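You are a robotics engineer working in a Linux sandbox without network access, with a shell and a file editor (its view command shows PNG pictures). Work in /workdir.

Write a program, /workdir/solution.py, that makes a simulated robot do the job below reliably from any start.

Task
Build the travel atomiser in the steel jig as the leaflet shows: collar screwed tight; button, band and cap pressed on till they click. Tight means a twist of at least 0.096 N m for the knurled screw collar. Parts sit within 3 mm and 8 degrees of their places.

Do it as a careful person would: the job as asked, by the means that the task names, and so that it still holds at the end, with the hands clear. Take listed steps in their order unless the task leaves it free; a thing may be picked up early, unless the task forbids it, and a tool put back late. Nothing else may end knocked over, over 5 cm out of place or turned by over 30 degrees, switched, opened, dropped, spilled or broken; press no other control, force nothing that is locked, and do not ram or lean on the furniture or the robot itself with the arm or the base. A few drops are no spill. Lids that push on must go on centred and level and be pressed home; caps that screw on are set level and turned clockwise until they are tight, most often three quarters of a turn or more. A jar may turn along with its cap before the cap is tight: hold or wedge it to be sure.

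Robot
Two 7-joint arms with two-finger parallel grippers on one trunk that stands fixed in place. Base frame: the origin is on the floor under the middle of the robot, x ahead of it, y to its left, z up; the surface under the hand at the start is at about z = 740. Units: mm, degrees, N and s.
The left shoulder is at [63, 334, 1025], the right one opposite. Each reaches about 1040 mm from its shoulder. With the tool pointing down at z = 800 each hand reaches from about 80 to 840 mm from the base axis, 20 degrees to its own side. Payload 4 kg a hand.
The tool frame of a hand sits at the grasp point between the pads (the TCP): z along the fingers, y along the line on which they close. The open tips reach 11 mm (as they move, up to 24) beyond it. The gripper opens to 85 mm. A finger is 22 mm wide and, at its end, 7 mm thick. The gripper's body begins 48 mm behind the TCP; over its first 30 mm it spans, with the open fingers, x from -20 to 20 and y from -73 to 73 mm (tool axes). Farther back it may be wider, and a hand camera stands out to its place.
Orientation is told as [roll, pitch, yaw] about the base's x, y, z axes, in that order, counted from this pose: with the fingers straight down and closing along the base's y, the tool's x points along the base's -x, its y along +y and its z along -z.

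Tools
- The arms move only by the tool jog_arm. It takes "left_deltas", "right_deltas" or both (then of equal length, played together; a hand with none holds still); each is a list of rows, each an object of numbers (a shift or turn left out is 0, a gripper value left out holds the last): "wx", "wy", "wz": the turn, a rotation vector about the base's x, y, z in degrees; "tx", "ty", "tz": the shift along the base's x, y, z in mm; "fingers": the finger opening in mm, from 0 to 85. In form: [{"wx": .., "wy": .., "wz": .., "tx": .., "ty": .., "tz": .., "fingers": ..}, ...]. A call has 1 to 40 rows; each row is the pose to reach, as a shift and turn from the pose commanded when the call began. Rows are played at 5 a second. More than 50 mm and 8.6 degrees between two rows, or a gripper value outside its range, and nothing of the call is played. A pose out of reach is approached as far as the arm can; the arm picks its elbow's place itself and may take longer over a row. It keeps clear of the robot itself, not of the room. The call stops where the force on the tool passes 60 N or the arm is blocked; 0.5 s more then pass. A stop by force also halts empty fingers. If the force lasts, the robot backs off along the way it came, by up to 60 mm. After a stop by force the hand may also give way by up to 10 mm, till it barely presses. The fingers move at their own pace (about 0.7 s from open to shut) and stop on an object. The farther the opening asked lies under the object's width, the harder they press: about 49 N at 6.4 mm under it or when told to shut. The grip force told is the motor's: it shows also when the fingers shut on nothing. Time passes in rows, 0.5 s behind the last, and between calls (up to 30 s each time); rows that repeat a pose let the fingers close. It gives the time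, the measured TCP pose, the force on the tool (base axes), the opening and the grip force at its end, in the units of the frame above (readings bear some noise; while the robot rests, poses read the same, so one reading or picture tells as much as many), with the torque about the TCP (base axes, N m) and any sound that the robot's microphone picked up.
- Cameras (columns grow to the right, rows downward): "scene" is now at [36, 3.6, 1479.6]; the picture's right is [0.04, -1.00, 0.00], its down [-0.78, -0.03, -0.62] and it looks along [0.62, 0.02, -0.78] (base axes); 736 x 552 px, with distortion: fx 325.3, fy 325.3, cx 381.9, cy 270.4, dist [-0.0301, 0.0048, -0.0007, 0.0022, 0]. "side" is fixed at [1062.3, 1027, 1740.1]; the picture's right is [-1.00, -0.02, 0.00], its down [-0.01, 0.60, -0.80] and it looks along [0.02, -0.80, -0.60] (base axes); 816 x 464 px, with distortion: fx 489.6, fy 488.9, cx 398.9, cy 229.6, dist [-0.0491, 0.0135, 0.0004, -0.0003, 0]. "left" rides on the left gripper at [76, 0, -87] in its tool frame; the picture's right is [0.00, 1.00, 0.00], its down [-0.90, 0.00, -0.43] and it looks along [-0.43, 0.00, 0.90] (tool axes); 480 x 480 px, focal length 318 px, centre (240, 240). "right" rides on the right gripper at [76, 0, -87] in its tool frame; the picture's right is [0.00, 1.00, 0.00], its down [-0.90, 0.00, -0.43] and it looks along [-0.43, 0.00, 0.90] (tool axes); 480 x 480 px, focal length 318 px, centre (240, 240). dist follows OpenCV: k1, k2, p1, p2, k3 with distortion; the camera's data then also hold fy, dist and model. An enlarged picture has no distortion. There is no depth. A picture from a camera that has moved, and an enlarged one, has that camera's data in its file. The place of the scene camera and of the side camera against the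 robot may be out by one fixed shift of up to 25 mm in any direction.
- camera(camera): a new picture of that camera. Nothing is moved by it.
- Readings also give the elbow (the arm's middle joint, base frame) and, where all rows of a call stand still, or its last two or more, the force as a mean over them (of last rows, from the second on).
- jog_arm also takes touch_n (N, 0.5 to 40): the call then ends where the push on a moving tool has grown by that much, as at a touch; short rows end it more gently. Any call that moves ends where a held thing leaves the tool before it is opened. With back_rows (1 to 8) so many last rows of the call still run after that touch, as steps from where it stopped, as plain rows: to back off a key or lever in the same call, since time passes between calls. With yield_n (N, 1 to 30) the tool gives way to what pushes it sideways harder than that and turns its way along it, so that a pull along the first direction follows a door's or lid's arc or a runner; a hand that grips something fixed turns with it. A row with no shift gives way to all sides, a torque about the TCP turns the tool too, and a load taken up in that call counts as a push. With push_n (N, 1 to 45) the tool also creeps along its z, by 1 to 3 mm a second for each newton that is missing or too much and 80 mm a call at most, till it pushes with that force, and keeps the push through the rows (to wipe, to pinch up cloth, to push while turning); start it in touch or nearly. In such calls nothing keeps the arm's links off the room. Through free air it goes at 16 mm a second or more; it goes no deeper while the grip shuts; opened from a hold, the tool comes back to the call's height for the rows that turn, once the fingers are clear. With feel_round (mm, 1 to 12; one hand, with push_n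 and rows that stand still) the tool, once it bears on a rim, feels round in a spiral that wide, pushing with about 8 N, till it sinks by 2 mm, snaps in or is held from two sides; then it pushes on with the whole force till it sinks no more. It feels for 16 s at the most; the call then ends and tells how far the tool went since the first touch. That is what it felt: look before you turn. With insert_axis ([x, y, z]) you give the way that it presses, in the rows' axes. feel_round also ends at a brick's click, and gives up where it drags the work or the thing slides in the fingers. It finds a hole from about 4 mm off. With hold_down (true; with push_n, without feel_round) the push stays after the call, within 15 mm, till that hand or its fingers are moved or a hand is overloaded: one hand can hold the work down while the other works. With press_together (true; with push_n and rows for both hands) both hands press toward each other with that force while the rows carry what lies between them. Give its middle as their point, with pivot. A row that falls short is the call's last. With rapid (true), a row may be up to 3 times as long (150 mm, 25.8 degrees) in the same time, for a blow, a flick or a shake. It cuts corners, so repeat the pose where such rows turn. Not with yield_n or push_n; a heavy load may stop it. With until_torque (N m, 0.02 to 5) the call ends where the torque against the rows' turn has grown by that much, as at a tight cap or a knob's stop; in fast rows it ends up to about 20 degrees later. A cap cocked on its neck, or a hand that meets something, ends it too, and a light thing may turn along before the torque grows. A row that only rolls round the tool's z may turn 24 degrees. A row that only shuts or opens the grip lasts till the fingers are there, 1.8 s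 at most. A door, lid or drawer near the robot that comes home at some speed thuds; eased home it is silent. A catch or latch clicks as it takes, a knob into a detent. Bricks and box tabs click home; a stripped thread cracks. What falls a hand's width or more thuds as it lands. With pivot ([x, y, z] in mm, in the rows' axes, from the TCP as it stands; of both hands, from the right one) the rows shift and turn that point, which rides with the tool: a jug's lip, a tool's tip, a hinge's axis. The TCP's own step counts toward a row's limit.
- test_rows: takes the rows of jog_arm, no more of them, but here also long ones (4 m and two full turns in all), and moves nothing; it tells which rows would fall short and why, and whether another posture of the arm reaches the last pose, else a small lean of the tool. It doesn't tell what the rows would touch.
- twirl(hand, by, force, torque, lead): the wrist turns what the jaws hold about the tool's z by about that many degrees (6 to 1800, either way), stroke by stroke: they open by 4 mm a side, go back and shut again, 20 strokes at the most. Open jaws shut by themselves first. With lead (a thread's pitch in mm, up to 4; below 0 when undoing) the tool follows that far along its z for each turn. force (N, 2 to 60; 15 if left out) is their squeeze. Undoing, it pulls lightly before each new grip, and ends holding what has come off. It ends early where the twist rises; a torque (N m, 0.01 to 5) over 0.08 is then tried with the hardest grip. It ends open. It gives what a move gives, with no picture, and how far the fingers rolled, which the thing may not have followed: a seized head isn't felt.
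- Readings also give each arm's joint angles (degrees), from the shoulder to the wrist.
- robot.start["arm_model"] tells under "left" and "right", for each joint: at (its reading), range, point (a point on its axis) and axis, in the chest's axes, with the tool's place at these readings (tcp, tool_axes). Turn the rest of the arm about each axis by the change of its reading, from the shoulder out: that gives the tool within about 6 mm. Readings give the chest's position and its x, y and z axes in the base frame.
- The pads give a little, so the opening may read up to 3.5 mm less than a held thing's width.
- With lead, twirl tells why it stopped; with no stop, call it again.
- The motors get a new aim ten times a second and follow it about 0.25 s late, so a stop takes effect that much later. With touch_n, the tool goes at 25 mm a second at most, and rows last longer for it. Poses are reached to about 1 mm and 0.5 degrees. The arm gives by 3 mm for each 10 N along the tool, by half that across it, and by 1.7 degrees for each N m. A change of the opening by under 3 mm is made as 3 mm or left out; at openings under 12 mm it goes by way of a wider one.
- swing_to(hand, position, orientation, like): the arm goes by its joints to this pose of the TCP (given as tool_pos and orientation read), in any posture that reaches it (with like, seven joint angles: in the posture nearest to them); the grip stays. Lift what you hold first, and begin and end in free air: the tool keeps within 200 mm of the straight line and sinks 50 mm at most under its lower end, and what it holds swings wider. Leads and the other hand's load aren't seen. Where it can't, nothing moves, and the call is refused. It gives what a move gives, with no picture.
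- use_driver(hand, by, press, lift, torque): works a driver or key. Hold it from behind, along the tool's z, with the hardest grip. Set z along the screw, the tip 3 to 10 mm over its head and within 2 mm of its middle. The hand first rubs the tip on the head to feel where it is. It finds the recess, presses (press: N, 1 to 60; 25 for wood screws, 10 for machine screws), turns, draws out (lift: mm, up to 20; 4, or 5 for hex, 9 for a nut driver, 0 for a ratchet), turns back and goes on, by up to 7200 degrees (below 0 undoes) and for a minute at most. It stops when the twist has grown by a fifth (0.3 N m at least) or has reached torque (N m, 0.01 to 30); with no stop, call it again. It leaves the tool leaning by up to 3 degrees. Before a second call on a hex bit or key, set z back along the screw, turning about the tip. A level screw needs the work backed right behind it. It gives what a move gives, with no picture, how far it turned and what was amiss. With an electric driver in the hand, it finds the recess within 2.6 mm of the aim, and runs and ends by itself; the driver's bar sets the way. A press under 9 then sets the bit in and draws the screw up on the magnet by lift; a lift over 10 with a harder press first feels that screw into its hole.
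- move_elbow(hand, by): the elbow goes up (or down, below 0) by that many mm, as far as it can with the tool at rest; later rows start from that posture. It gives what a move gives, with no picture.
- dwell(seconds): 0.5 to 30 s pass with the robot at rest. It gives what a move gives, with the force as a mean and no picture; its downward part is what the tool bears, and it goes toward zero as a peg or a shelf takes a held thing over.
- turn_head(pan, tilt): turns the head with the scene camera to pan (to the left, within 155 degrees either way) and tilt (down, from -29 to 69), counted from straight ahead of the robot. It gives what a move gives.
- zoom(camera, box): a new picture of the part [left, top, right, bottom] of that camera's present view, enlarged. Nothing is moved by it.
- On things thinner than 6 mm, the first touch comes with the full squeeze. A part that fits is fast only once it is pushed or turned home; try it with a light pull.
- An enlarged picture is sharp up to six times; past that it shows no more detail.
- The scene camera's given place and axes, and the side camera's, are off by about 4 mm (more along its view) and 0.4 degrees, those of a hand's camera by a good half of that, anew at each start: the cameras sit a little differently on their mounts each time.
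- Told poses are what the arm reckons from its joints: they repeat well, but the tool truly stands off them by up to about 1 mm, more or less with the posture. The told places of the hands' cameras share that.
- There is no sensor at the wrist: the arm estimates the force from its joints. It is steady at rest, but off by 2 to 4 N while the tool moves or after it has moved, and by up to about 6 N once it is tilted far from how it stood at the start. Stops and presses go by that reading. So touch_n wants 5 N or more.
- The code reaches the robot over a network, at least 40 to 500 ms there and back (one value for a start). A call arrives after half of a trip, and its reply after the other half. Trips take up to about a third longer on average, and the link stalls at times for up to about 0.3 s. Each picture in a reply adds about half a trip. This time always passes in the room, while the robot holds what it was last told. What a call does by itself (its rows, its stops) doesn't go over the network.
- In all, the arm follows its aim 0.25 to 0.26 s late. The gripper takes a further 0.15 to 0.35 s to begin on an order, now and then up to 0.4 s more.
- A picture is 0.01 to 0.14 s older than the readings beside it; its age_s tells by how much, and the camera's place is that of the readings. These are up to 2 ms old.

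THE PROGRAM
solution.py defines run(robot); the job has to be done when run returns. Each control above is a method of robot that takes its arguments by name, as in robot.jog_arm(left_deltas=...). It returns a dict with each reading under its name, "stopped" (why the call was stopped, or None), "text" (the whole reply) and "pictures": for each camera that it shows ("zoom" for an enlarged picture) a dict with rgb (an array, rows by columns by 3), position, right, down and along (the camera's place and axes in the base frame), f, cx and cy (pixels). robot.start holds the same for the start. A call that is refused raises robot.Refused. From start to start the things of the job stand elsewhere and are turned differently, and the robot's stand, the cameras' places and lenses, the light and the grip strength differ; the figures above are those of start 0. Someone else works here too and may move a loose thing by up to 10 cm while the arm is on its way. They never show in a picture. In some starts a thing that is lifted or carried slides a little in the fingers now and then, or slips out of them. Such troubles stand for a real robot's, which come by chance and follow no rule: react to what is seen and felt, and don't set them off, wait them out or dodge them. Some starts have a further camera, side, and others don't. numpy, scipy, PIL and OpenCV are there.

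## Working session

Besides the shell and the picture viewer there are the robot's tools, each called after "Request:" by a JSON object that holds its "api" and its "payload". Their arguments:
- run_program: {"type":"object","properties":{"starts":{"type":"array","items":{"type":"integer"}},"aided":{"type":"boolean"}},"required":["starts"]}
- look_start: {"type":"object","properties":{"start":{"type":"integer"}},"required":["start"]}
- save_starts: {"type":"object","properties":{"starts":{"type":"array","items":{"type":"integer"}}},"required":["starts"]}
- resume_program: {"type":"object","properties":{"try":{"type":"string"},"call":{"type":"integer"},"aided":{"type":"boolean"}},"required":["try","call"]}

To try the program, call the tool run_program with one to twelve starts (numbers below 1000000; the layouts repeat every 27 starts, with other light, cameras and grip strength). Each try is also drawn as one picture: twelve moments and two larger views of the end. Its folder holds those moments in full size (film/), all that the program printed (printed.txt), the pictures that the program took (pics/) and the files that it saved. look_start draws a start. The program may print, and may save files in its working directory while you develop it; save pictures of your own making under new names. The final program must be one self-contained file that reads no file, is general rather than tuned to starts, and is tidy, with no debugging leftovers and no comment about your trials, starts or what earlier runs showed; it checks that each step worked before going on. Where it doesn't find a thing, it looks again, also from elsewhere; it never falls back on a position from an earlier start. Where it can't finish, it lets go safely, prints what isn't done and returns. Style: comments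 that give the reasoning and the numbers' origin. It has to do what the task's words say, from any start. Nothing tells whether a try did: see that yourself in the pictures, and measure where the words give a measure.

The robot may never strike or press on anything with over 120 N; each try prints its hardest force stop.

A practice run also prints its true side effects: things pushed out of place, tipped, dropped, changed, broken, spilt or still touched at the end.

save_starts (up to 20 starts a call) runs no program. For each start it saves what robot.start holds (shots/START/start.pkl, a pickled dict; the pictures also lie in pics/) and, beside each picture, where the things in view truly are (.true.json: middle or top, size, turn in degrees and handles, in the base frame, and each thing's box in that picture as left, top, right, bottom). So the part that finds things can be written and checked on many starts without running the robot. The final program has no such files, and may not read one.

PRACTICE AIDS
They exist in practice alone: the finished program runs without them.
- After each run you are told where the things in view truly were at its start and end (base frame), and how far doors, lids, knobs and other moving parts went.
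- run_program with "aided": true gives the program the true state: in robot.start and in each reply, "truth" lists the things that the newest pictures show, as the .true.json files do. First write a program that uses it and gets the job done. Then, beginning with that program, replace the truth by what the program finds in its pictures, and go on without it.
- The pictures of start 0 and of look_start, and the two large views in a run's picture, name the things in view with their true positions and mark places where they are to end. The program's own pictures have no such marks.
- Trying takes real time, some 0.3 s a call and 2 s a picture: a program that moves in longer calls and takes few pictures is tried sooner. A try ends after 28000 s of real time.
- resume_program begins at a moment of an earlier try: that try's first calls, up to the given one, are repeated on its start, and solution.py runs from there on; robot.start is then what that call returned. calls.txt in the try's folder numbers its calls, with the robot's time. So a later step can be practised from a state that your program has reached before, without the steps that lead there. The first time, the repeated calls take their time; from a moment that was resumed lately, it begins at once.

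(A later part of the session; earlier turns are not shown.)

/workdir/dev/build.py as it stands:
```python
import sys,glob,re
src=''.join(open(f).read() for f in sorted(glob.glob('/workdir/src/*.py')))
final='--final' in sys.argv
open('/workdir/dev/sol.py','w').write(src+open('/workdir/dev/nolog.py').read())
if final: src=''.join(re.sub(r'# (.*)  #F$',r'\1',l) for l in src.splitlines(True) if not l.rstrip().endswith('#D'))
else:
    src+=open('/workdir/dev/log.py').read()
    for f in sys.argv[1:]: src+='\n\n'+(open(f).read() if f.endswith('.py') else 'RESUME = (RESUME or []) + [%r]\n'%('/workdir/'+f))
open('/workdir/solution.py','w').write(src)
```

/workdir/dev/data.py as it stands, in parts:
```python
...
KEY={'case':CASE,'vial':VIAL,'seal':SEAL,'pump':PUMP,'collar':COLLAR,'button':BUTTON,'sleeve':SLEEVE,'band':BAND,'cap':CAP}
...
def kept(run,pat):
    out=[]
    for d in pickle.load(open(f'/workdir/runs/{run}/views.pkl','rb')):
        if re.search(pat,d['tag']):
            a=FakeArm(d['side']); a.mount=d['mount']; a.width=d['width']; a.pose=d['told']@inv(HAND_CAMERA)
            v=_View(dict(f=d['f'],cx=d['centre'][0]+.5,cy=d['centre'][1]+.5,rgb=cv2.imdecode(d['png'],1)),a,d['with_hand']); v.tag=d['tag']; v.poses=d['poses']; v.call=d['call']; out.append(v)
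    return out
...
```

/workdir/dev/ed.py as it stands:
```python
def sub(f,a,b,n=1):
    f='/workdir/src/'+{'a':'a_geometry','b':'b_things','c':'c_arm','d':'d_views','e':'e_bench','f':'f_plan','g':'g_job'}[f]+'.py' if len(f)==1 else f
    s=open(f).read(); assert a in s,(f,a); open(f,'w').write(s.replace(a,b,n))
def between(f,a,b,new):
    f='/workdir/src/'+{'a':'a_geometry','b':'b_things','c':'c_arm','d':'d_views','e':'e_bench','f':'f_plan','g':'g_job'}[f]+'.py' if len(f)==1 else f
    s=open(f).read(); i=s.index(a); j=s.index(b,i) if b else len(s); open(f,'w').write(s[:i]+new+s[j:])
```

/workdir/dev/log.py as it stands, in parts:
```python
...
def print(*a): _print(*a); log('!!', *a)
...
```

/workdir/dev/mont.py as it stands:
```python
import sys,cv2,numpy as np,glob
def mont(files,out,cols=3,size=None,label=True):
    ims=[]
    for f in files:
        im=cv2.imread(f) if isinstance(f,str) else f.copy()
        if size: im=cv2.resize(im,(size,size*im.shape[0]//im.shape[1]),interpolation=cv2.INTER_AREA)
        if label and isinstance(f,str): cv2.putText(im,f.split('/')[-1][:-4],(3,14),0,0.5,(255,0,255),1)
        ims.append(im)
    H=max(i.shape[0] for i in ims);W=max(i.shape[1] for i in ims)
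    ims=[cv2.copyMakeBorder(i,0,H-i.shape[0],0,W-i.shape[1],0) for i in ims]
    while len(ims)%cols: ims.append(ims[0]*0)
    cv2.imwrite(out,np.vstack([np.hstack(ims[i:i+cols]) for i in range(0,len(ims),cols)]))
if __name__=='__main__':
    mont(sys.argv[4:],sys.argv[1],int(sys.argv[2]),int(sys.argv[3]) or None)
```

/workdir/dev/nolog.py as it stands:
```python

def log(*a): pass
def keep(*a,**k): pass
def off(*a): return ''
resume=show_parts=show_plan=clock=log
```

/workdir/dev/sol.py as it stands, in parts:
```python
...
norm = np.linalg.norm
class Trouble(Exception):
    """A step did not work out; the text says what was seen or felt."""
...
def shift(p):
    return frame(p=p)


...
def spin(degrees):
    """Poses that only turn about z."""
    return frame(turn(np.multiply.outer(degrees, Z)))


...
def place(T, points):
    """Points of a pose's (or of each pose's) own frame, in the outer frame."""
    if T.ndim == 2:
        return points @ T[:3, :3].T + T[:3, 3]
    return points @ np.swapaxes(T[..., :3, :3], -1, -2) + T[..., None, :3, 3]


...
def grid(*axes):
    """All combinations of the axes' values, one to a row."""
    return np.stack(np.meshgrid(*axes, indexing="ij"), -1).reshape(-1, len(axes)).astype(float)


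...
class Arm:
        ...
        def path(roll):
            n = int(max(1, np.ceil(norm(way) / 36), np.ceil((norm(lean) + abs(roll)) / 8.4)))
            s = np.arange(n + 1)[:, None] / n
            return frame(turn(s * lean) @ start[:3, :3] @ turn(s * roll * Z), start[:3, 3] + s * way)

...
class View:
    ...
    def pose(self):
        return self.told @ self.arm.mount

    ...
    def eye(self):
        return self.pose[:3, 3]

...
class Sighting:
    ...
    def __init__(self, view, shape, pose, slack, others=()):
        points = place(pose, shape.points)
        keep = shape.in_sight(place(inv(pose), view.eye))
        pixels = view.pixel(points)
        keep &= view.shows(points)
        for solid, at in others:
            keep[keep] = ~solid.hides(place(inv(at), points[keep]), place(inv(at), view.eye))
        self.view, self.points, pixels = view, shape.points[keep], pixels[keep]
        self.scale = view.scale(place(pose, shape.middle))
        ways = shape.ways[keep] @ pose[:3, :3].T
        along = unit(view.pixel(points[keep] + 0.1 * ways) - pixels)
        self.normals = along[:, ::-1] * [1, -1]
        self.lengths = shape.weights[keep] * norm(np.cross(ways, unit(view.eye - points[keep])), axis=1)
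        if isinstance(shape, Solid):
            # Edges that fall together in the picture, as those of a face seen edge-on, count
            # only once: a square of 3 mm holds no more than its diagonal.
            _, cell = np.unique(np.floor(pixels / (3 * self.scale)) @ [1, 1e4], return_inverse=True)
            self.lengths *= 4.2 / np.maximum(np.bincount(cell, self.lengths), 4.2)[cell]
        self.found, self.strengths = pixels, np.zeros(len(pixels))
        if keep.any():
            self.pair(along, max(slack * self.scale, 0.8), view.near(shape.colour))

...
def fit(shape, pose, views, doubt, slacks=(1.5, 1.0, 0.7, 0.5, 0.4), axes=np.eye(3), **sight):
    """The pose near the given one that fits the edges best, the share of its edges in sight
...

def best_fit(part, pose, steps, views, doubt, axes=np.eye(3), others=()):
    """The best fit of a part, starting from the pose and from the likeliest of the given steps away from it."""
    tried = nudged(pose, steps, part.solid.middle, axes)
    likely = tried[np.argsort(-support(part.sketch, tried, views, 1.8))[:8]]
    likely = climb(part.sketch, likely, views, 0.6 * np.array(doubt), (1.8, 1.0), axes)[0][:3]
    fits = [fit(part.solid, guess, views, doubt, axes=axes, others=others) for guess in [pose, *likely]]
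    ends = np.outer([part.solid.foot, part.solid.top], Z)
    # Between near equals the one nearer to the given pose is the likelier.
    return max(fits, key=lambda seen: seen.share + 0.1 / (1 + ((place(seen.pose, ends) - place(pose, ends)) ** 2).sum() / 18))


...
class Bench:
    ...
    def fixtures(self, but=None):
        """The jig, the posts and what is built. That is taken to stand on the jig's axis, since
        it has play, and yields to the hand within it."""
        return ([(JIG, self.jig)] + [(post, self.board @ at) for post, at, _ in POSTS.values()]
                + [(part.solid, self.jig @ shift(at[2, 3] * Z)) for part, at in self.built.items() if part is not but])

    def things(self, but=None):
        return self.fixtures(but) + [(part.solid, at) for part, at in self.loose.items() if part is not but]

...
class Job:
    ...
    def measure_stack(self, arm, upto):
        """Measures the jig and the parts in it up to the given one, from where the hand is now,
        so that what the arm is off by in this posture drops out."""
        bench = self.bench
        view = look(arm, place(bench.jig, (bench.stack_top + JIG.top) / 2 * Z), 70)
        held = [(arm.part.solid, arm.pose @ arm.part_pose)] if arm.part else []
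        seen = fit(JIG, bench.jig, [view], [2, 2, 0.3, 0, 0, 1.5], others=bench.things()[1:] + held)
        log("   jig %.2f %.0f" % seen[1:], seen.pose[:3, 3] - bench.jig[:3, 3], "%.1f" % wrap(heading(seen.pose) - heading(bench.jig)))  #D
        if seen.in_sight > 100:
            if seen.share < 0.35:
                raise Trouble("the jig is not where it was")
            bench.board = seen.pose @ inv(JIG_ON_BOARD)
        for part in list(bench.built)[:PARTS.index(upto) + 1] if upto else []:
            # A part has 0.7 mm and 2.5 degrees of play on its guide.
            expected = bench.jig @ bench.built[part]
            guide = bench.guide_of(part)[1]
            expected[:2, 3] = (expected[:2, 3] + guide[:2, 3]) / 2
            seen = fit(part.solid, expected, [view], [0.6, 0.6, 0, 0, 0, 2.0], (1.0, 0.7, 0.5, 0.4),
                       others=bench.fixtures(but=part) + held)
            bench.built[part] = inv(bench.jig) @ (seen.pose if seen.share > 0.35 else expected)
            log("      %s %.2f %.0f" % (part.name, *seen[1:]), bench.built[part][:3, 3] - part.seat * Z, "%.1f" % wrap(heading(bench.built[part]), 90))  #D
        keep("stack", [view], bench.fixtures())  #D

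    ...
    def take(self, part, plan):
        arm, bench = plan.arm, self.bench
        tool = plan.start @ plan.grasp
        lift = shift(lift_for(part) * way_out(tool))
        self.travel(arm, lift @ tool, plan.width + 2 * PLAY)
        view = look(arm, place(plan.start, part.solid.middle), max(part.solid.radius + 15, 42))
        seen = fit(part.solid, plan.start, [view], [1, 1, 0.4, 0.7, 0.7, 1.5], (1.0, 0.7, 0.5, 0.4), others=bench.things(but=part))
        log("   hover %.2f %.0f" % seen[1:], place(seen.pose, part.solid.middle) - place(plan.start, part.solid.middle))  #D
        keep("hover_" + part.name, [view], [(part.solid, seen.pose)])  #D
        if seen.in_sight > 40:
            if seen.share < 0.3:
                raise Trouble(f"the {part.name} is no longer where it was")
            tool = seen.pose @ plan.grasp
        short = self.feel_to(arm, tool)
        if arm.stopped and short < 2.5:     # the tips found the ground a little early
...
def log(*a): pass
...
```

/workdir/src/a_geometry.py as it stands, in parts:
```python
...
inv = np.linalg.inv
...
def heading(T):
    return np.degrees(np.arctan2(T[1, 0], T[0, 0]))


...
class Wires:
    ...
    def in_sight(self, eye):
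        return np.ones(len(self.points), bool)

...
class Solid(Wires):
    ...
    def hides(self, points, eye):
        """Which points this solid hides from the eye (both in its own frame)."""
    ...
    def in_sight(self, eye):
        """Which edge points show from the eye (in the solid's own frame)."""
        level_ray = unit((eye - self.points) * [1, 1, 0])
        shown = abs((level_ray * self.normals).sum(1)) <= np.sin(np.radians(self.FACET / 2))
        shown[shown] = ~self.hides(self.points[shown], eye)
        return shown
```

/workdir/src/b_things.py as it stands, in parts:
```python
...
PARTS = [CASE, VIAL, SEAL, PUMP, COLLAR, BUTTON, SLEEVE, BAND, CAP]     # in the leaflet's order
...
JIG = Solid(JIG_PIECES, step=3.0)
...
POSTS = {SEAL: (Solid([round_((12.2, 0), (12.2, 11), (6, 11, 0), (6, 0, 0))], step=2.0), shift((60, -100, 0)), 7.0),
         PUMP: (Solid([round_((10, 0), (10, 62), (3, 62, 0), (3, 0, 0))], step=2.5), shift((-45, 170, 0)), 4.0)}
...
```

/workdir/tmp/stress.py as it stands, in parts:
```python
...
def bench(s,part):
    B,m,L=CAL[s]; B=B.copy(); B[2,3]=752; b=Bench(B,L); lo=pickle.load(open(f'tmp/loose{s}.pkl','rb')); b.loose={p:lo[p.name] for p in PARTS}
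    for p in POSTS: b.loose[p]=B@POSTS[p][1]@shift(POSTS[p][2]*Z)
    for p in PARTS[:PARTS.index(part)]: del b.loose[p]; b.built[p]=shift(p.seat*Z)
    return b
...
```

View /workdir/tmp/m.png

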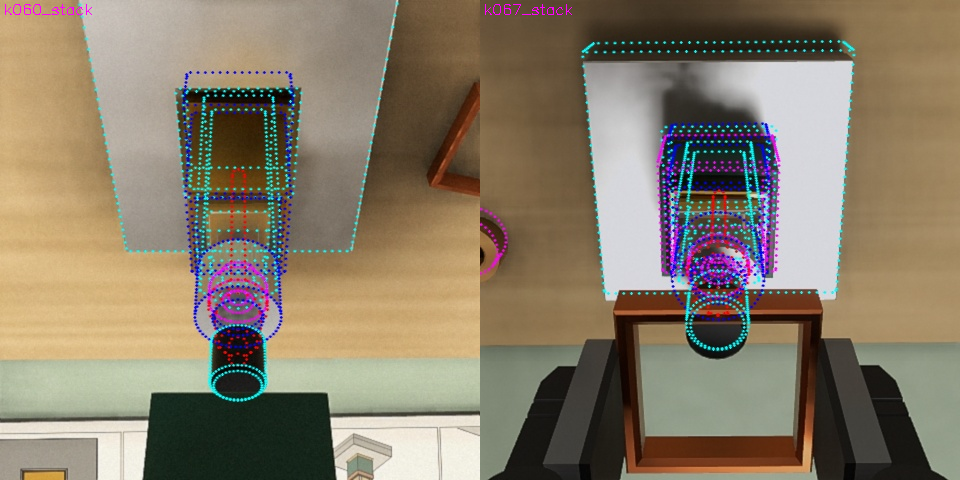

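```bash
cd /workdir; export OMP_NUM_THREADS=1 OPENBLAS_NUM_THREADS=1; python - <<'E'
import sys; sys.path.insert(0,'dev')
from ed import *
sub('d','''def best_fit(part,''','''def fit_about(shape, pose, views, doubt, **options):
    """A level fit that starts again from beside the given pose, unless it is plainly right.
    Two postures of the arms can disagree by 3 mm, which is enough to mistake one edge for the next."""
    fits = []
    for step in grid([0, -2.5, 2.5], [0, -2.5, 2.5], [0]):
        fits.append(fit(shape, shift(step) @ pose, views, doubt, **options))
        if fits[-1].share > 0.88:
            break
    return max(fits, key=lambda seen: seen.share + 0.05 * (seen is fits[0]))


def best_fit(part,''')
sub('g',"seen = fit(JIG, bench.jig, [view], [2, 2, 0.3, 0, 0, 1.5]","seen = fit_about(JIG, bench.jig, [view], [2, 2, 0.3, 0, 0, 1.5]")
sub('g',"seen = fit(part.solid, plan.start, [view], [1, 1, 0.4, 0.7, 0.7, 1.5], (1.0, 0.7, 0.5, 0.4), others=bench.things(but=part))",
"seen = fit_about(part.solid, plan.start, [view], [1, 1, 0.4, 0.7, 0.7, 1.5], slacks=(1.0, 0.7, 0.5, 0.4),\n                         others=bench.things(but=part))")
E
python dev/build.py; cat > tmp/t8.py <<'E'
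import sys; sys.path.insert(0,"/workdir/dev")
from data import *
rng=np.random.default_rng(0)
for run in sys.argv[1:]:
    for v in kept(run,'stack'):
        solids=[JIG]+[p[0] for p in POSTS.values()]+[p.solid for p in PARTS]
        others=list(zip(solids,v.poses))[1:]
        J=v.poses[0]; t=time.process_time()
        a=fit_about(JIG,J,[v],[2,2,.3,0,0,1.5],others=others); t=time.process_time()-t
        errs=[]
        for k in range(3):
            d=spin(rng.uniform(0,360))[:3,0]*3.2
            e1=norm((fit(JIG,shift(d)@a.pose,[v],[2,2,.3,0,0,1.5],others=others).pose-a.pose)[:3,3])
            e2=norm((fit_about(JIG,shift(d)@a.pose,[v],[2,2,.3,0,0,1.5],others=others).pose-a.pose)[:3,3])
            errs.append((round(float(e1),1),round(float(e2),1)))
        print(run[-7:],v.tag[:4],'%.2f'%a.share,(a.pose-J)[:3,3].round(1),'%.1fs'%t,errs,flush=True)
    for v in kept(run,'hover'):
        part=KEY[v.tag.split('_')[-1]]; T=v.poses[0]; t=time.process_time()
        a=fit_about(part.solid,T,[v],[1,1,.4,.7,.7,1.5],slacks=(1,.7,.5,.4)); d=place(a.pose,part.solid.middle)-place(T,part.solid.middle)
        if norm(d)>0.5: print('  ',v.tag,'%.2f'%a.share,d.round(1),'%.1fs'%(time.process_time()-t))
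E
(python tmp/t8.py 040_start18 > tmp/o1.txt &  python tmp/t8.py 040_start7 > tmp/o2.txt; wait); cat tmp/o1.txt tmp/o2.txt
```

```text
start18 k012 0.80 [ 0.  -0.1 -0.1] 0.1s [(0.1, 0.1), (1.0, 1.0), (1.0, 1.0)]
start18 k019 0.86 [-0.  -0.  -0.1] 0.1s [(3.4, 0.0), (0.0, 0.0), (1.8, 0.0)]
start18 k026 0.90 [-0.1 -0.1 -0.2] 0.0s [(0.2, 0.2), (0.1, 0.1), (0.2, 0.2)]
start18 k033 0.99 [0.  0.  0.1] 0.0s [(1.8, 0.0), (1.8, 0.0), (1.8, 0.1)]
start18 k040 0.95 [0.  0.  0.1] 0.0s [(1.9, 0.0), (1.9, 0.1), (0.0, 0.0)]
start18 k044 0.99 [-0.1  0.  -0.2] 0.0s [(0.1, 0.1), (0.1, 0.1), (0.1, 0.1)]
start18 k050 0.90 [ 0.  -0.1  0. ] 0.0s [(3.0, 0.3), (0.3, 0.0), (0.3, 0.0)]
start18 k054 0.98 [-0.1 -0.  -0.2] 0.0s [(0.1, 0.1), (0.1, 0.1), (0.1, 0.1)]
start18 k060 0.93 [-0.1 -0.   0.1] 0.0s [(0.1, 0.1), (0.3, 0.3), (0.1, 0.1)]
start18 k067 0.88 [-3.2  0.  -0.1] 0.2s [(3.2, 0.1), (0.1, 0.1), (0.1, 0.1)]
start18 k088 0.85 [-0.  -0.  -0.2] 0.2s [(0.1, 0.1), (2.1, 0.1), (3.0, 0.1)]
start18 k092 0.94 [-0.   0.  -0.1] 0.0s [(3.6, 0.0), (0.0, 0.0), (0.0, 0.0)]
start18 k111 0.98 [-0. -0. -0.] 0.0s [(0.0, 0.0), (0.0, 0.0), (0.0, 0.0)]
start18 k115 0.97 [-0.  0. -0.] 0.0s [(0.0, 0.0), (0.1, 0.1), (0.0, 0.0)]
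_start7 k018 0.88 [-0.   1.2  0.1] 0.0s [(1.4, 0.1), (0.0, 0.0), (0.1, 0.1)]
_start7 k025 0.93 [ 0.   0.  -0.1] 0.0s [(0.7, 0.7), (0.7, 0.7), (0.7, 0.7)]
_start7 k050 1.00 [-0.   0.  -0.4] 0.0s [(2.0, 0.3), (0.3, 0.3), (2.0, 0.3)]
_start7 k061 0.99 [-0.   0.  -0.1] 0.0s [(0.0, 0.0), (2.1, 0.0), (0.0, 0.0)]
_start7 k068 0.98 [ 0.  -0.   0.1] 0.0s [(1.8, 0.0), (0.0, 0.0), (1.8, 0.0)]
_start7 k075 1.00 [ 0. -0.  0.] 0.0s [(0.0, 0.0), (1.9, 0.0), (2.4, 0.0)]
_start7 k079 0.95 [-0. -0. -0.] 0.0s [(0.0, 0.0), (0.0, 0.0), (0.0, 0.0)]
_start7 k094 0.94 [ 0. -0.  0.] 0.0s [(0.0, 0.0), (2.0, 0.0), (2.3, 0.0)]
_start7 k098 1.00 [ 0. -0.  0.] 0.0s [(2.1, 0.0), (0.0, 0.0), (0.0, 0.0)]
_start7 k104 0.65 [ 0.  0. -0.] 0.1s [(2.2, 3.0), (3.0, 3.0), (3.8, 3.0)]
_start7 k111 0.91 [ 0.  -0.1 -0.3] 0.0s [(0.2, 0.2), (0.2, 0.2), (0.2, 0.2)]
_start7 k115 0.98 [ 0.   0.  -0.1] 0.0s [(3.0, 0.0), (2.7, 0.0), (0.0, 0.0)]
_start7 k121 0.99 [-0.   0.7  0. ] 0.0s [(2.7, 2.7), (2.5, 2.5), (3.1, 3.1)]
_start7 k125 0.99 [ 0.  -0.   0.2] 0.0s [(0.2, 0.2), (1.8, 0.2), (0.2, 0.2)]
```

```bash
cd /workdir; export OMP_NUM_THREADS=1 OPENBLAS_NUM_THREADS=1; python - <<'E'
import sys; sys.path.insert(0,'dev')
from ed import *
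between('d','def fit_about','def best_fit(part,','''def fit_about(shape, pose, views, doubt, **options):
    """The best of the fits that start from the given pose and from beside it. Two postures of
    the arms can disagree by 3 mm, which is enough to mistake one edge for the next."""
    fits = [fit(shape, shift(step) @ pose, views, doubt, **options) for step in grid([0, -2.5, 2.5], [0, -2.5, 2.5], [0])]
    return max(fits, key=lambda seen: seen.share + 0.02 * (seen is fits[0]))


''')
E
python dev/build.py; (python tmp/t8.py 040_start18 040_start10 > tmp/o1.txt &  python tmp/t8.py 040_start7 040_start17 > tmp/o2.txt; wait); cat tmp/o1.txt tmp/o2.txt | grep -vE "\[ ?-?0\.[0-4 ] +-?0\.[0-4 ] +-?0\.[0-4 ]\].*, 0\.[0-4]\).*, 0\.[0-4]\).*, 0\.[0-4]\)"; python dev/mont.py tmp/m.png 3 400 runs/040_start7/k104_stack.jpg runs/040_start7/k121_stack.jpg runs/040_start7/k018_stack.jpg
```

```text
start18 k012 0.80 [ 0.  -0.1 -0.1] 0.1s [(0.1, 0.1), (1.0, 1.0), (1.0, 1.0)]
start18 k067 0.88 [-3.2  0.  -0.1] 0.2s [(3.2, 0.1), (0.1, 0.1), (0.1, 0.1)]
start18 k111 0.98 [-0. -0. -0.] 0.2s [(0.0, 0.0), (0.0, 0.0), (0.0, 0.0)]
start18 k115 0.97 [-0.  0. -0.] 0.2s [(0.0, 0.0), (0.1, 0.0), (0.0, 0.0)]
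start10 k019 0.94 [-0.  0.  0.] 0.1s [(0.0, 0.0), (0.0, 0.0), (0.0, 0.0)]
start10 k026 1.00 [0. 0. 0.] 0.1s [(0.0, 0.0), (0.0, 0.0), (0.0, 0.0)]
start10 k044 0.94 [ 0. -0. -0.] 0.2s [(0.0, 0.0), (0.0, 0.0), (0.0, 0.0)]
start10 k050 1.00 [0. 0. 0.] 0.2s [(2.0, 0.0), (0.0, 0.0), (0.0, 0.0)]
start10 k054 0.95 [-0.  0. -0.] 0.2s [(0.0, 0.0), (0.0, 0.0), (0.0, 0.0)]
start10 k087 0.00 [0. 0. 0.] 0.1s [(3.2, 3.2), (3.2, 3.2), (3.2, 3.2)]
start10 k091 0.86 [0. 0. 0.] 0.2s [(0.0, 0.0), (0.0, 0.0), (0.0, 0.0)]
_start7 k018 0.88 [-0.   1.2  0.1] 0.1s [(1.4, 0.1), (0.0, 0.0), (0.1, 0.1)]
_start7 k025 0.99 [ 0.8  0.  -0.2] 0.1s [(2.1, 0.1), (0.1, 0.1), (0.1, 0.1)]
_start7 k075 1.00 [ 0. -0.  0.] 0.2s [(0.0, 0.0), (1.9, 0.0), (2.4, 0.0)]
_start7 k079 0.95 [-0. -0. -0.] 0.2s [(0.0, 0.0), (0.0, 0.0), (0.0, 0.0)]
_start7 k094 0.94 [ 0. -0.  0.] 0.2s [(0.0, 0.0), (2.0, 0.0), (2.3, 0.0)]
_start7 k098 1.00 [ 0. -0.  0.] 0.2s [(2.1, 0.0), (0.0, 0.0), (0.0, 0.0)]
_start7 k104 0.69 [ 0.  -2.6  0. ] 0.1s [(2.2, 1.1), (2.9, 0.0), (3.1, 0.4)]
_start7 k121 0.99 [-0.   0.7  0. ] 0.1s [(2.7, 2.7), (2.5, 2.5), (3.1, 3.1)]
start17 k026 0.97 [0. 0. 0.] 0.1s [(0.0, 0.0), (0.0, 0.0), (0.0, 0.0)]
start17 k040 0.95 [ 0. -0. -0.] 0.1s [(0.0, 0.0), (0.0, 0.0), (0.0, 0.0)]
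start17 k044 1.00 [ 0. -0.  0.] 0.1s [(0.0, 0.0), (0.0, 0.0), (0.0, 0.0)]
start17 k063 0.94 [ 0. -0.  0.] 0.2s [(0.0, 0.0), (0.0, 0.0), (0.0, 0.0)]
start17 k078 0.95 [ 0. -0. -0.] 0.1s [(0.0, 0.0), (0.1, 0.1), (0.0, 0.0)]
start17 k099 0.87 [-0. -0.  0.] 0.1s [(1.7, 0.0), (0.1, 0.1), (0.0, 0.0)]
   k077_hover_sleeve 0.95 [-0.2  0.2 -0.4] 0.1s
   k098_hover_cap 0.97 [0.1 1.5 0. ] 0.1s
```

View /workdir/tmp/m.png

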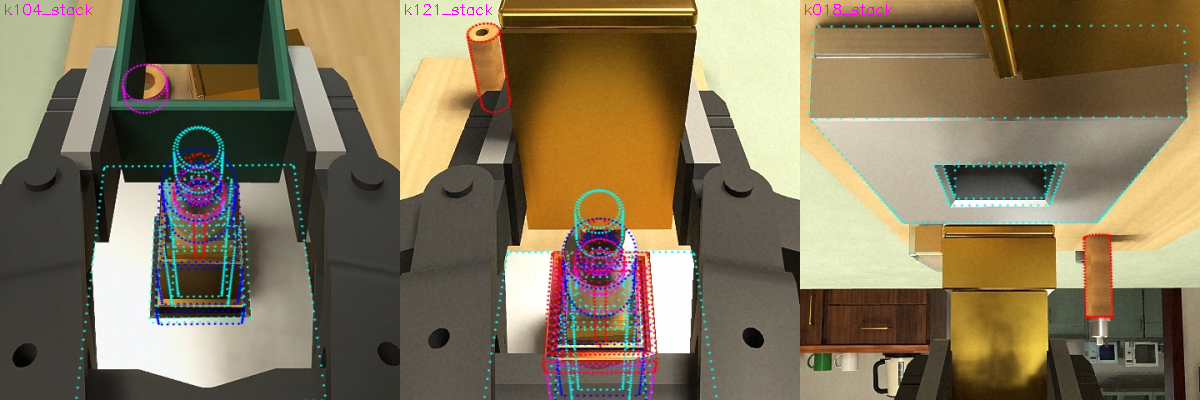

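```bash
cd /workdir; export OMP_NUM_THREADS=1 OPENBLAS_NUM_THREADS=1; python - <<'E'
import sys; sys.path.insert(0,'dev')
from ed import *
open('src/a_geometry.py','a').write('''

class Group(Wires):
    """The edges that some solids, each at its pose, show to one eye. They are matched as one body."""

    def __init__(self, things, eye):
        rows = np.vstack([np.c_[place(at, solid.points), solid.ways @ at[:3, :3].T, solid.weights]
                          [solid.in_sight(place(inv(at), eye))] for solid, at in things])
        for solid, at in things:
            rows = rows[~solid.hides(place(inv(at), rows[:, :3]), place(inv(at), eye))]
        self.points, self.ways, self.weights = rows[:, :3], rows[:, 3:6], rows[:, 6]
        self.middle = things[0][1][:3, 3]
''')
sub('d',"if isinstance(shape, Solid):","if isinstance(shape, (Solid, Group)):")
E
python dev/build.py;  cat > tmp/t8.py <<'E'
import sys; sys.path.insert(0,"/workdir/dev")
from data import *
rng=np.random.default_rng(0)
for run in sys.argv[1:]:
    for v in kept(run,'stack'):
        solids=[JIG]+[p[0] for p in POSTS.values()]+[p.solid for p in PARTS]
        things=list(zip(solids,v.poses)); things=things[:1]+things[3:]
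        J=v.poses[0]; t=time.process_time(); o=J[:3,3]
        a=fit_about(Group(things,v.eye),np.eye(4),[v],[2,2,.3,0,0,1.5]); t=time.process_time()-t
        errs=[]
        for k in range(3):
            d=spin(rng.uniform(0,360))[:3,0]*3.2
            S=shift(d)@a.pose
            b=fit_about(Group([(s,S@T) for s,T in things],v.eye),np.eye(4),[v],[2,2,.3,0,0,1.5])
            errs.append(round(float(norm(place(b.pose@S,o)-place(a.pose,o))),1))
        d=place(a.pose,o)-o
        print(run[-7:],v.tag[:4],len(things),'%.2f %.0f'%a[1:],d.round(1),'%.1f'%heading(a.pose),'%.1fs'%t,errs,'<<<' if max(errs)>.5 or norm(d)>.7 else '',flush=True)
E
(python tmp/t8.py 040_start18 040_start10 035_start1 > tmp/o1.txt &  python tmp/t8.py 040_start7 040_start17 035_start8 > tmp/o2.txt; wait); cat tmp/o1.txt tmp/o2.txt | grep "<<<"; cat tmp/o1.txt tmp/o2.txt | awk '{print $4}' | sort -n | paste -sd' '; head -14 tmp/o1.txt
```

```text
start18 k012 1 0.80 525 [ 0.  -0.1 -0.1] -0.0 0.1s [0.1, 1.0, 1.0] <<<
start18 k067 8 0.71 1212 [-3.2  0.1 -0.3] -0.2 0.2s [0.2, 0.2, 0.2] <<<
start18 k088 8 0.57 1195 [-0.  -0.3  0. ] -0.1 0.2s [0.8, 0.2, 0.2] <<<
start18 k111 9 0.70 1169 [ 0.7 -0.2  0.1] -0.4 0.2s [0.1, 0.1, 0.1] <<<
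start10 k087 9 0.90 373 [0.8 1.3 0.3] -0.0 0.2s [0.1, 0.4, 0.2] <<<
_start1 k033 4 0.77 1033 [-0.  -0.2 -0.2] 0.1 0.2s [0.9, 0.2, 0.2] <<<
_start1 k081 10 0.73 707 [ 0.3 -0.   0.1] 0.0 0.1s [0.7, 0.1, 0.7] <<<
_start7 k018 1 0.88 458 [-0.   1.2  0.1] 0.0 0.1s [0.1, 0.0, 0.1] <<<
_start7 k025 2 0.86 798 [-0.  -0.1  0.2] 0.0 0.1s [0.8, 0.1, 0.8] <<<
_start7 k104 7 0.71 793 [-0.1 -1.6  0. ] -0.2 0.1s [0.0, 0.1, 0.0] <<<
_start7 k121 9 0.75 552 [0.5 0.6 0. ] -0.0 0.1s [0.0, 0.0, 0.0] <<<
start17 k078 7 0.72 976 [ 0.1 -0.   0. ] -0.0 0.1s [1.0, 0.0, 0.0] <<<
start17 k099 9 0.64 1124 [ 1.  -0.1  0. ] -0.0 0.2s [0.0, 0.0, 0.0] <<<
0.57 0.60 0.61 0.62 0.62 0.64 0.64 0.66 0.68 0.68 0.68 0.69 0.69 0.70 0.70 0.70 0.71 0.71 0.71 0.71 0.72 0.72 0.73 0.73 0.73 0.73 0.74 0.75 0.75 0.75 0.75 0.75 0.76 0.76 0.77 0.77 0.77 0.77 0.77 0.78 0.78 0.78 0.79 0.79 0.80 0.80 0.80 0.81 0.81 0.81 0.81 0.81 0.81 0.82 0.82 0.83 0.83 0.83 0.84 0.84 0.85 0.86 0.86 0.86 0.88 0.88 0.88 0.88 0.88 0.88 0.88 0.89 0.90 0.90 0.90 0.92 0.92 0.92 0.93 0.93 0.96
start18 k012 1 0.80 525 [ 0.  -0.1 -0.1] -0.0 0.1s [0.1, 1.0, 1.0] <<<
start18 k019 2 0.68 909 [-0.  0. -0.] 0.0 0.1s [0.2, 0.4, 0.1] 
start18 k026 3 0.68 1167 [ 0.1  0.  -0.1] -0.0 0.1s [0.1, 0.1, 0.2] 
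start18 k033 4 0.78 1117 [0.1 0.1 0.1] 0.0 0.1s [0.0, 0.0, 0.1] 
start18 k040 5 0.79 1184 [-0.   0.   0.1] 0.1 0.2s [0.0, 0.1, 0.0] 
start18 k044 6 0.73 1105 [ 0.   0.1 -0.2] -0.0 0.1s [0.2, 0.1, 0.1] 
start18 k050 6 0.78 1079 [-0.   0.4  0.1] -0.0 0.1s [0.1, 0.4, 0.4] 
start18 k054 7 0.81 1101 [ 0.   0.  -0.3] -0.0 0.1s [0.2, 0.2, 0.2] 
start18 k060 7 0.88 963 [-0.2  0.   0.2] -0.1 0.1s [0.1, 0.1, 0.1] 
start18 k067 8 0.71 1212 [-3.2  0.1 -0.3] -0.2 0.2s [0.2, 0.2, 0.2] <<<
start18 k088 8 0.57 1195 [-0.  -0.3  0. ] -0.1 0.2s [0.8, 0.2, 0.2] <<<
start18 k092 9 0.73 1303 [ 0.2 -0.1 -0.3] -0.0 0.2s [0.3, 0.2, 0.3] 
start18 k111 9 0.70 1169 [ 0.7 -0.2  0.1] -0.4 0.2s [0.1, 0.1, 0.1] <<<
start18 k115 10 0.70 771 [ 0.3 -0.  -0.1] 0.0 0.1s [0.1, 0.1, 0.1] 
```

```bash
cd /workdir; export OMP_NUM_THREADS=1 OPENBLAS_NUM_THREADS=1; python - <<'E'
import sys; sys.path.insert(0,'dev')
from ed import *
between('g','        seen = fit_about(JIG,','        for part in list(bench.built)[:PARTS','''        stack = [(solid, at) for solid, at in bench.fixtures() if norm((at - bench.jig)[:2, 3]) < 1]
        others = [(part.solid, at) for part, at in bench.loose.items()] + held
        seen = fit_about(Group(stack, view.eye), np.eye(4), [view], [2, 2, 0.3, 0, 0, 1.5], others=others)
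        log("   jig %.2f %.0f" % seen[1:], (seen.pose @ bench.jig - bench.jig)[:3, 3], "%.1f" % heading(seen.pose))  #D
        if seen.in_sight > 100:
            if seen.share < 0.35:
                raise Trouble("the jig is not where it was")
            bench.board = seen.pose @ bench.board
''')
E
python dev/build.py
```

```text
(no output)
```

Request:
{"api": "run_program", "payload": {"starts": [4,5,6,9,13,14,15,16,19,20], "aided": true}}

```text
start 4: the program ran to its end; ended at 979 s after 563 calls; force stops 0; side effects: none; picture: runs/041_start4/film.png
truly, at the start (base frame, mm): square atomiser case middle [570.0, -156.0, 783.0], turned 112.0 degrees; square refill vial middle [656.0, 149.0, 792.0], turned -179.0 degrees; neck seal middle [715.0, -60.0, 764.0], turned 90.0 degrees; atomiser pump middle [610.0, 210.0, 795.0], turned 90.0 degrees; leather case sleeve middle [665.0, -50.0, 768.0], turned -13.0 degrees; knurled screw collar middle [674.0, 230.0, 761.0], turned 59.0 degrees; spray button middle [580.0, 302.0, 747.0], turned 40.0 degrees; copper trim band middle [701.0, -262.0, 744.0], turned 175.0 degrees; tall atomiser cap middle [503.0, -56.0, 757.0], turned 168.0 degrees; atomiser leaflet middle [380.0, -7.0, 873.0], turned 90.0 degrees; atomiser parts board middle [655.0, 40.0, 777.0], turned 90.0 degrees; steel atomiser jig middle [685.0, 40.0, 764.0], turned 90.0 degrees
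truly, at the end (base frame, mm): square atomiser case middle [685.0, 40.0, 791.0], turned 90.0 degrees; square refill vial middle [685.0, 40.0, 804.0], turned -90.0 degrees; atomiser pump middle [684.0, 40.0, 830.0], turned 174.0 degrees; leather case sleeve middle [685.0, 40.0, 796.0], turned -90.0 degrees; knurled screw collar middle [685.0, 40.0, 846.0], turned 70.0 degrees; spray button middle [684.0, 40.0, 871.0], turned 6.0 degrees; copper trim band middle [685.0, 40.0, 818.0], turned -90.0 degrees; tall atomiser cap middle [685.0, 40.0, 854.0], turned -179.0 degrees
At the band: the band is not where it was expected.
The atomiser is built.

start 5: the program ran to its end; ended at 1437 s after 671 calls; force stops 0; side effects: none; picture: runs/041_start5/film.png
truly, at the start (base frame, mm): square atomiser case middle [585.0, -81.0, 783.0], turned 1.0 degrees; square refill vial middle [602.0, 202.0, 792.0], turned 133.0 degrees; neck seal middle [715.0, -110.0, 764.0], turned 90.0 degrees; atomiser pump middle [610.0, 160.0, 795.0], turned 90.0 degrees; leather case sleeve middle [520.0, -169.0, 762.0], turned -19.0 degrees; knurled screw collar middle [680.0, -92.0, 761.0], turned 25.0 degrees; spray button middle [541.0, 221.0, 747.0], turned 95.0 degrees; copper trim band middle [541.0, -269.0, 744.0], turned -176.0 degrees; tall atomiser cap middle [531.0, 151.0, 766.0], turned 180.0 degrees; atomiser leaflet middle [381.0, -23.0, 873.0], turned 90.0 degrees; steel atomiser jig middle [685.0, -10.0, 764.0], turned 90.0 degrees; atomiser parts board middle [655.0, -10.0, 777.0], turned 90.0 degrees
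truly, at the end (base frame, mm): square atomiser case middle [685.0, -10.0, 791.0], turned 88.0 degrees; square refill vial middle [686.0, -9.0, 804.0], turned 179.0 degrees; atomiser pump middle [686.0, -10.0, 830.0], turned -154.0 degrees; leather case sleeve middle [686.0, -10.0, 796.0], turned 88.0 degrees; knurled screw collar middle [686.0, -9.0, 846.0], turned 102.0 degrees; spray button middle [686.0, -10.0, 871.0], turned 126.0 degrees; copper trim band middle [541.0, -269.0, 744.0], turned -176.0 degrees; tall atomiser cap middle [530.0, 151.0, 766.0], turned 180.0 degrees
At the sleeve: the sleeve is no longer where it was.
At the band: there is no way to take hold of the band.
At the band: there is no way to take hold of the band.
At the band: there is no way to take hold of the band.
At the band: there is no way to take hold of the band.
At the band: there is no way to take hold of the band.
At the band: there is no way to take hold of the band.
Stopped: the band could not be fitted.
Not done: band, cap.

start 6: the program ran to its end; ended at 1141 s after 703 calls; force stops 0; side effects: none; picture: runs/041_start6/film.png
truly, at the start (base frame, mm): square atomiser case middle [631.0, -158.0, 783.0], turned 86.0 degrees; square refill vial middle [646.0, -233.0, 792.0], turned -114.0 degrees; neck seal middle [765.0, -210.0, 764.0], turned 90.0 degrees; atomiser pump middle [660.0, 60.0, 795.0], turned 90.0 degrees; leather case sleeve middle [647.0, -328.0, 768.0], turned -2.0 degrees; knurled screw collar middle [726.0, 127.0, 749.0], turned -93.0 degrees; spray button middle [771.0, 151.0, 747.0], turned -144.0 degrees; copper trim band middle [740.0, -335.0, 754.0], turned -176.0 degrees; tall atomiser cap middle [571.0,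 -246.0, 764.0], turned -180.0 degrees; atomiser leaflet middle [440.0, -110.0, 873.0], turned 90.0 degrees
truly, at the end (base frame, mm): square atomiser case middle [736.0, -110.0, 791.0], turned 0.0 degrees; square refill vial middle [736.0, -109.0, 804.0], turned -90.0 degrees; atomiser pump middle [736.0, -109.0, 830.0], turned 46.0 degrees; leather case sleeve middle [736.0, -110.0, 796.0], turned -90.0 degrees; knurled screw collar middle [736.0, -109.0, 846.0], turned 150.0 degrees; spray button middle [736.0, -109.0, 871.0], turned -164.0 degrees; copper trim band middle [736.0, -110.0, 818.0], turned -90.0 degrees; tall atomiser cap middle [736.0, -110.0, 854.0], turned -89.0 degrees
At the case: the case slipped out of the fingers.
At the collar: the collar slipped out of the fingers.
At the button: the button is not where it was expected.
The atomiser is built.

start 9: the program ran to its end; ended at 1140 s after 660 calls; force stops 0; side effects: none; picture: runs/041_start9/film.png
truly, at the start (base frame, mm): square atomiser case middle [714.0, -40.0, 783.0], turned 79.0 degrees; square refill vial middle [705.0, 295.0, 792.0], turned -2.0 degrees; neck seal middle [765.0, -10.0, 764.0], turned 90.0 degrees; atomiser pump middle [660.0, 260.0, 795.0], turned 90.0 degrees; leather case sleeve middle [597.0, -89.0, 768.0], turned 151.0 degrees; knurled screw collar middle [622.0, 346.0, 749.0], turned 35.0 degrees; spray button middle [751.0, 280.0, 759.0], turned 126.0 degrees; copper trim band middle [674.0, -146.0, 751.0], turned -89.0 degrees; tall atomiser cap middle [708.0, 189.0, 769.0], turned 19.0 degrees; atomiser leaflet middle [439.0, 151.0, 873.0], turned 87.0 degrees
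truly, at the end (base frame, mm): square atomiser case middle [736.0, 90.0, 791.0], turned 90.0 degrees; square refill vial middle [736.0, 90.0, 804.0], turned 90.0 degrees; atomiser pump middle [736.0, 90.0, 830.0], turned 32.0 degrees; leather case sleeve middle [736.0, 90.0, 796.0], turned -90.0 degrees; knurled screw collar middle [736.0, 90.0, 846.0], turned -100.0 degrees; spray button middle [736.0, 90.0, 871.0], turned 153.0 degrees; copper trim band middle [736.0, 90.0, 818.0], turned -1.0 degrees; tall atomiser cap middle [736.0, 90.0, 854.0], turned 180.0 degrees
At the neck seal: the fingers closed to 11 mm, which is not the neck seal's width.
At the neck seal: the neck seal has shifted too far in the fingers.
The atomiser is built.

start 13: the program ran to its end; ended at 1476 s after 687 calls; force stops 0; side effects: none; picture: runs/041_start13/film.png
truly, at the start (base frame, mm): square atomiser case middle [572.0, -7.0, 783.0], turned -40.0 degrees; square refill vial middle [572.0, 157.0, 792.0], turned -112.0 degrees; neck seal middle [715.0, -110.0, 764.0], turned 90.0 degrees; atomiser pump middle [610.0, 160.0, 795.0], turned 90.0 degrees; leather case sleeve middle [558.0, 74.0, 768.0], turned 149.0 degrees; knurled screw collar middle [668.0, 251.0, 749.0], turned -76.0 degrees; spray button middle [683.0, 202.0, 759.0], turned 132.0 degrees; copper trim band middle [623.0, -327.0, 744.0], turned -133.0 degrees; tall atomiser cap middle [512.0, -208.0, 763.0], turned 180.0 degrees; atomiser leaflet middle [402.0, 54.0, 873.0], turned 89.0 degrees; atomiser parts board middle [655.0, -10.0, 777.0], turned 90.0 degrees; steel atomiser jig middle [685.0, -10.0, 764.0], turned 90.0 degrees
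truly, at the end (base frame, mm): square atomiser case middle [686.0, -14.0, 793.0], turned 90.0 degrees; square refill vial middle [685.0, -131.0, 770.0], turned 69.0 degrees; leather case sleeve middle [687.0, -15.0, 799.0], turned 90.0 degrees; knurled screw collar middle [685.0, -173.0, 764.0], turned 44.0 degrees; spray button middle [686.0, -198.0, 760.0], turned -180.0 degrees; copper trim band middle [687.0, -90.0, 756.0], turned 159.0 degrees; tall atomiser cap middle [512.0, -207.0, 763.0], turned 167.0 degrees
At the band: there is no way to take hold of the band.
At the band: there is no way to take hold of the band.
At the band: there is no way to take hold of the band.
At the band: there is no way to take hold of the band.
At the band: there is no way to take hold of the band.
At the band: there is no way to take hold of the band.
Stopped: the band could not be fitted.
Not done: band, cap.

start 14: the program ran to its end; ended at 1184 s after 623 calls; force stops 0; side effects: none; picture: runs/041_start14/film.png
truly, at the start (base frame, mm): square atomiser case middle [601.0, -245.0, 783.0], turned 10.0 degrees; square refill vial middle [565.0, -112.0, 780.0], turned -160.0 degrees; neck seal middle [765.0, -160.0, 764.0], turned 90.0 degrees; atomiser pump middle [660.0, 110.0, 795.0], turned 90.0 degrees; leather case sleeve middle [573.0, 24.0, 762.0], turned 68.0 degrees; knurled screw collar middle [717.0, -159.0, 761.0], turned -143.0 degrees; spray button middle [616.0, 172.0, 747.0], turned -24.0 degrees; copper trim band middle [710.0, -363.0, 744.0], turned 152.0 degrees; tall atomiser cap middle [611.0, -97.0, 769.0], turned -171.0 degrees; atomiser leaflet middle [440.0, -60.0, 873.0], turned 90.0 degrees
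truly, at the end (base frame, mm): square atomiser case middle [736.0, -60.0, 791.0], turned -90.0 degrees; square refill vial middle [736.0, -61.0, 804.0], turned -180.0 degrees; atomiser pump middle [736.0, -61.0, 830.0], turned 35.0 degrees; leather case sleeve middle [735.0, -60.0, 796.0], turned -90.0 degrees; knurled screw collar middle [736.0, -61.0, 846.0], turned 138.0 degrees; spray button middle [736.0, -61.0, 871.0], turned -127.0 degrees; copper trim band middle [736.0, -60.0, 818.0], turned 90.0 degrees; tall atomiser cap middle [736.0, -60.0, 854.0], turned -88.0 degrees
At the cap: the cap slipped out of the fingers.
The atomiser is built.

start 15: the program ran to its end; ended at 993 s after 580 calls; force stops 0; side effects: none; picture: runs/041_start15/film.png
truly, at the start (base frame, mm): square atomiser case middle [633.0, -102.0, 783.0], turned -73.0 degrees; square refill vial middle [662.0, -9.0, 792.0], turned 47.0 degrees; neck seal middle [765.0, -10.0, 764.0], turned 90.0 degrees; atomiser pump middle [660.0, 260.0, 795.0], turned 90.0 degrees; leather case sleeve middle [615.0, 258.0, 768.0], turned 102.0 degrees; knurled screw collar middle [655.0, 355.0, 749.0], turned -98.0 degrees; spray button middle [634.0, 343.0, 747.0], turned -121.0 degrees; copper trim band middle [695.0, -148.0, 751.0], turned 18.0 degrees; tall atomiser cap middle [607.0, 45.0, 769.0], turned -178.0 degrees; atomiser leaflet middle [452.0, 47.0, 873.0], turned 88.0 degrees
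truly, at the end (base frame, mm): square atomiser case middle [736.0, 90.0, 791.0], turned 0.0 degrees; square refill vial middle [736.0, 91.0, 804.0], turned 90.0 degrees; atomiser pump middle [736.0, 91.0, 830.0], turned 166.0 degrees; leather case sleeve middle [736.0, 90.0, 796.0], turned -180.0 degrees; knurled screw collar middle [736.0, 91.0, 846.0], turned -173.0 degrees; spray button middle [736.0, 91.0, 871.0], turned 11.0 degrees; copper trim band middle [736.0, 90.0, 818.0], turned 90.0 degrees; tall atomiser cap middle [736.0, 90.0, 854.0], turned -90.0 degrees
At the sleeve: the sleeve slipped out of the fingers.
The atomiser is built.

start 16: the program ran to its end; ended at 973 s after 579 calls; force stops 0; side effects: none; picture: runs/041_start16/film.png
truly, at the start (base frame, mm): square atomiser case middle [523.0, -88.0, 771.0], turned -13.0 degrees; square refill vial middle [586.0, 98.0, 792.0], turned 4.0 degrees; neck seal middle [715.0, -60.0, 764.0], turned 90.0 degrees; atomiser pump middle [610.0, 210.0, 795.0], turned 90.0 degrees; leather case sleeve middle [599.0, -108.0, 768.0], turned -88.0 degrees; knurled screw collar middle [665.0, 202.0, 761.0], turned -17.0 degrees; spray button middle [657.0, 294.0, 747.0], turned -89.0 degrees; copper trim band middle [618.0, -193.0, 752.0], turned 101.0 degrees; tall atomiser cap middle [557.0, 7.0, 769.0], turned -147.0 degrees; atomiser leaflet middle [384.0, 28.0, 873.0], turned 89.0 degrees; atomiser parts board middle [655.0, 40.0, 777.0], turned 90.0 degrees; steel atomiser jig middle [685.0, 40.0, 764.0], turned 90.0 degrees
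truly, at the end (base frame, mm): square atomiser case middle [686.0, 40.0, 791.0], turned 90.0 degrees; square refill vial middle [686.0, 40.0, 804.0], turned 90.0 degrees; atomiser pump middle [686.0, 40.0, 830.0], turned 171.0 degrees; leather case sleeve middle [686.0, 40.0, 796.0], turned -1.0 degrees; knurled screw collar middle [686.0, 40.0, 846.0], turned 88.0 degrees; spray button middle [686.0, 40.0, 871.0], turned -57.0 degrees; copper trim band middle [686.0, 40.0, 818.0], turned -1.0 degrees; tall atomiser cap middle [686.0, 40.0, 854.0], turned -180.0 degrees
At the band: the band is not where it was expected.
The atomiser is built.

start 19: the program ran to its end; ended at 1383 s after 811 calls; force stops 0; side effects: none; picture: runs/041_start19/film.png
truly, at the start (base frame, mm): square atomiser case middle [620.0, -217.0, 783.0], turned 36.0 degrees; square refill vial middle [706.0, -235.0, 792.0], turned 139.0 degrees; neck seal middle [765.0, -160.0, 764.0], turned 90.0 degrees; atomiser pump middle [660.0, 110.0, 795.0], turned 90.0 degrees; leather case sleeve middle [568.0, -136.0, 756.0], turned -14.0 degrees; knurled screw collar middle [609.0, 182.0, 749.0], turned 57.0 degrees; spray button middle [760.0, 145.0, 759.0], turned 99.0 degrees; copper trim band middle [689.0, -322.0, 744.0], turned -31.0 degrees; tall atomiser cap middle [627.0, -25.0, 769.0], turned 38.0 degrees; atomiser leaflet middle [438.0, -52.0, 873.0], turned 91.0 degrees
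truly, at the end (base frame, mm): square atomiser case middle [736.0, -60.0, 791.0], turned 90.0 degrees; square refill vial middle [736.0, -59.0, 804.0], turned -180.0 degrees; atomiser pump middle [736.0, -59.0, 830.0], turned 71.0 degrees; leather case sleeve middle [736.0, -60.0, 796.0], turned 180.0 degrees; knurled screw collar middle [736.0, -59.0, 846.0], turned 9.0 degrees; spray button middle [736.0, -59.0, 871.0], turned 176.0 degrees; copper trim band middle [736.0, -60.0, 818.0], turned 0.0 degrees; tall atomiser cap middle [736.0, -60.0, 854.0], turned -89.0 degrees
At the sleeve: the right arm cannot rise.
At the sleeve: the right arm cannot rise.
At the sleeve: the right arm cannot rise.
At the sleeve: the right arm cannot rise.
At the sleeve: the right arm cannot rise.
The atomiser is built.

start 20: the program ran to its end; ended at 993 s after 587 calls; force stops 0; side effects: none; picture: runs/041_start20/film.png
truly, at the start (base frame, mm): square atomiser case middle [589.0, 63.0, 783.0], turned 32.0 degrees; square refill vial middle [644.0, 156.0, 792.0], turned -119.0 degrees; neck seal middle [715.0, -160.0, 764.0], turned 90.0 degrees; atomiser pump middle [610.0, 110.0, 795.0], turned 90.0 degrees; leather case sleeve middle [660.0, 55.0, 768.0], turned -125.0 degrees; knurled screw collar middle [715.0, 40.0, 761.0], turned 90.0 degrees; spray button middle [604.0, 178.0, 747.0], turned -10.0 degrees; copper trim band middle [689.0, -226.0, 756.0], turned -31.0 degrees; tall atomiser cap middle [589.0, -206.0, 769.0], turned 4.0 degrees; atomiser leaflet middle [399.0, -11.0, 873.0], turned 93.0 degrees; steel atomiser jig middle [685.0, -60.0, 764.0], turned 90.0 degrees; atomiser parts board middle [655.0, -60.0, 777.0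], turned 90.0 degrees
truly, at the end (base frame, mm): square atomiser case middle [686.0, -60.0, 791.0], turned -1.0 degrees; square refill vial middle [686.0, -61.0, 804.0], turned -2.0 degrees; atomiser pump middle [686.0, -61.0, 830.0], turned 13.0 degrees; leather case sleeve middle [685.0, -60.0, 796.0], turned -2.0 degrees; knurled screw collar middle [686.0, -61.0, 846.0], turned 13.0 degrees; copper trim band middle [686.0, -60.0, 818.0], turned -2.0 degrees; tall atomiser cap middle [686.0, -60.0, 854.0], turned 88.0 degrees
At the band: the band is no longer where it was.
The atomiser is built.
```

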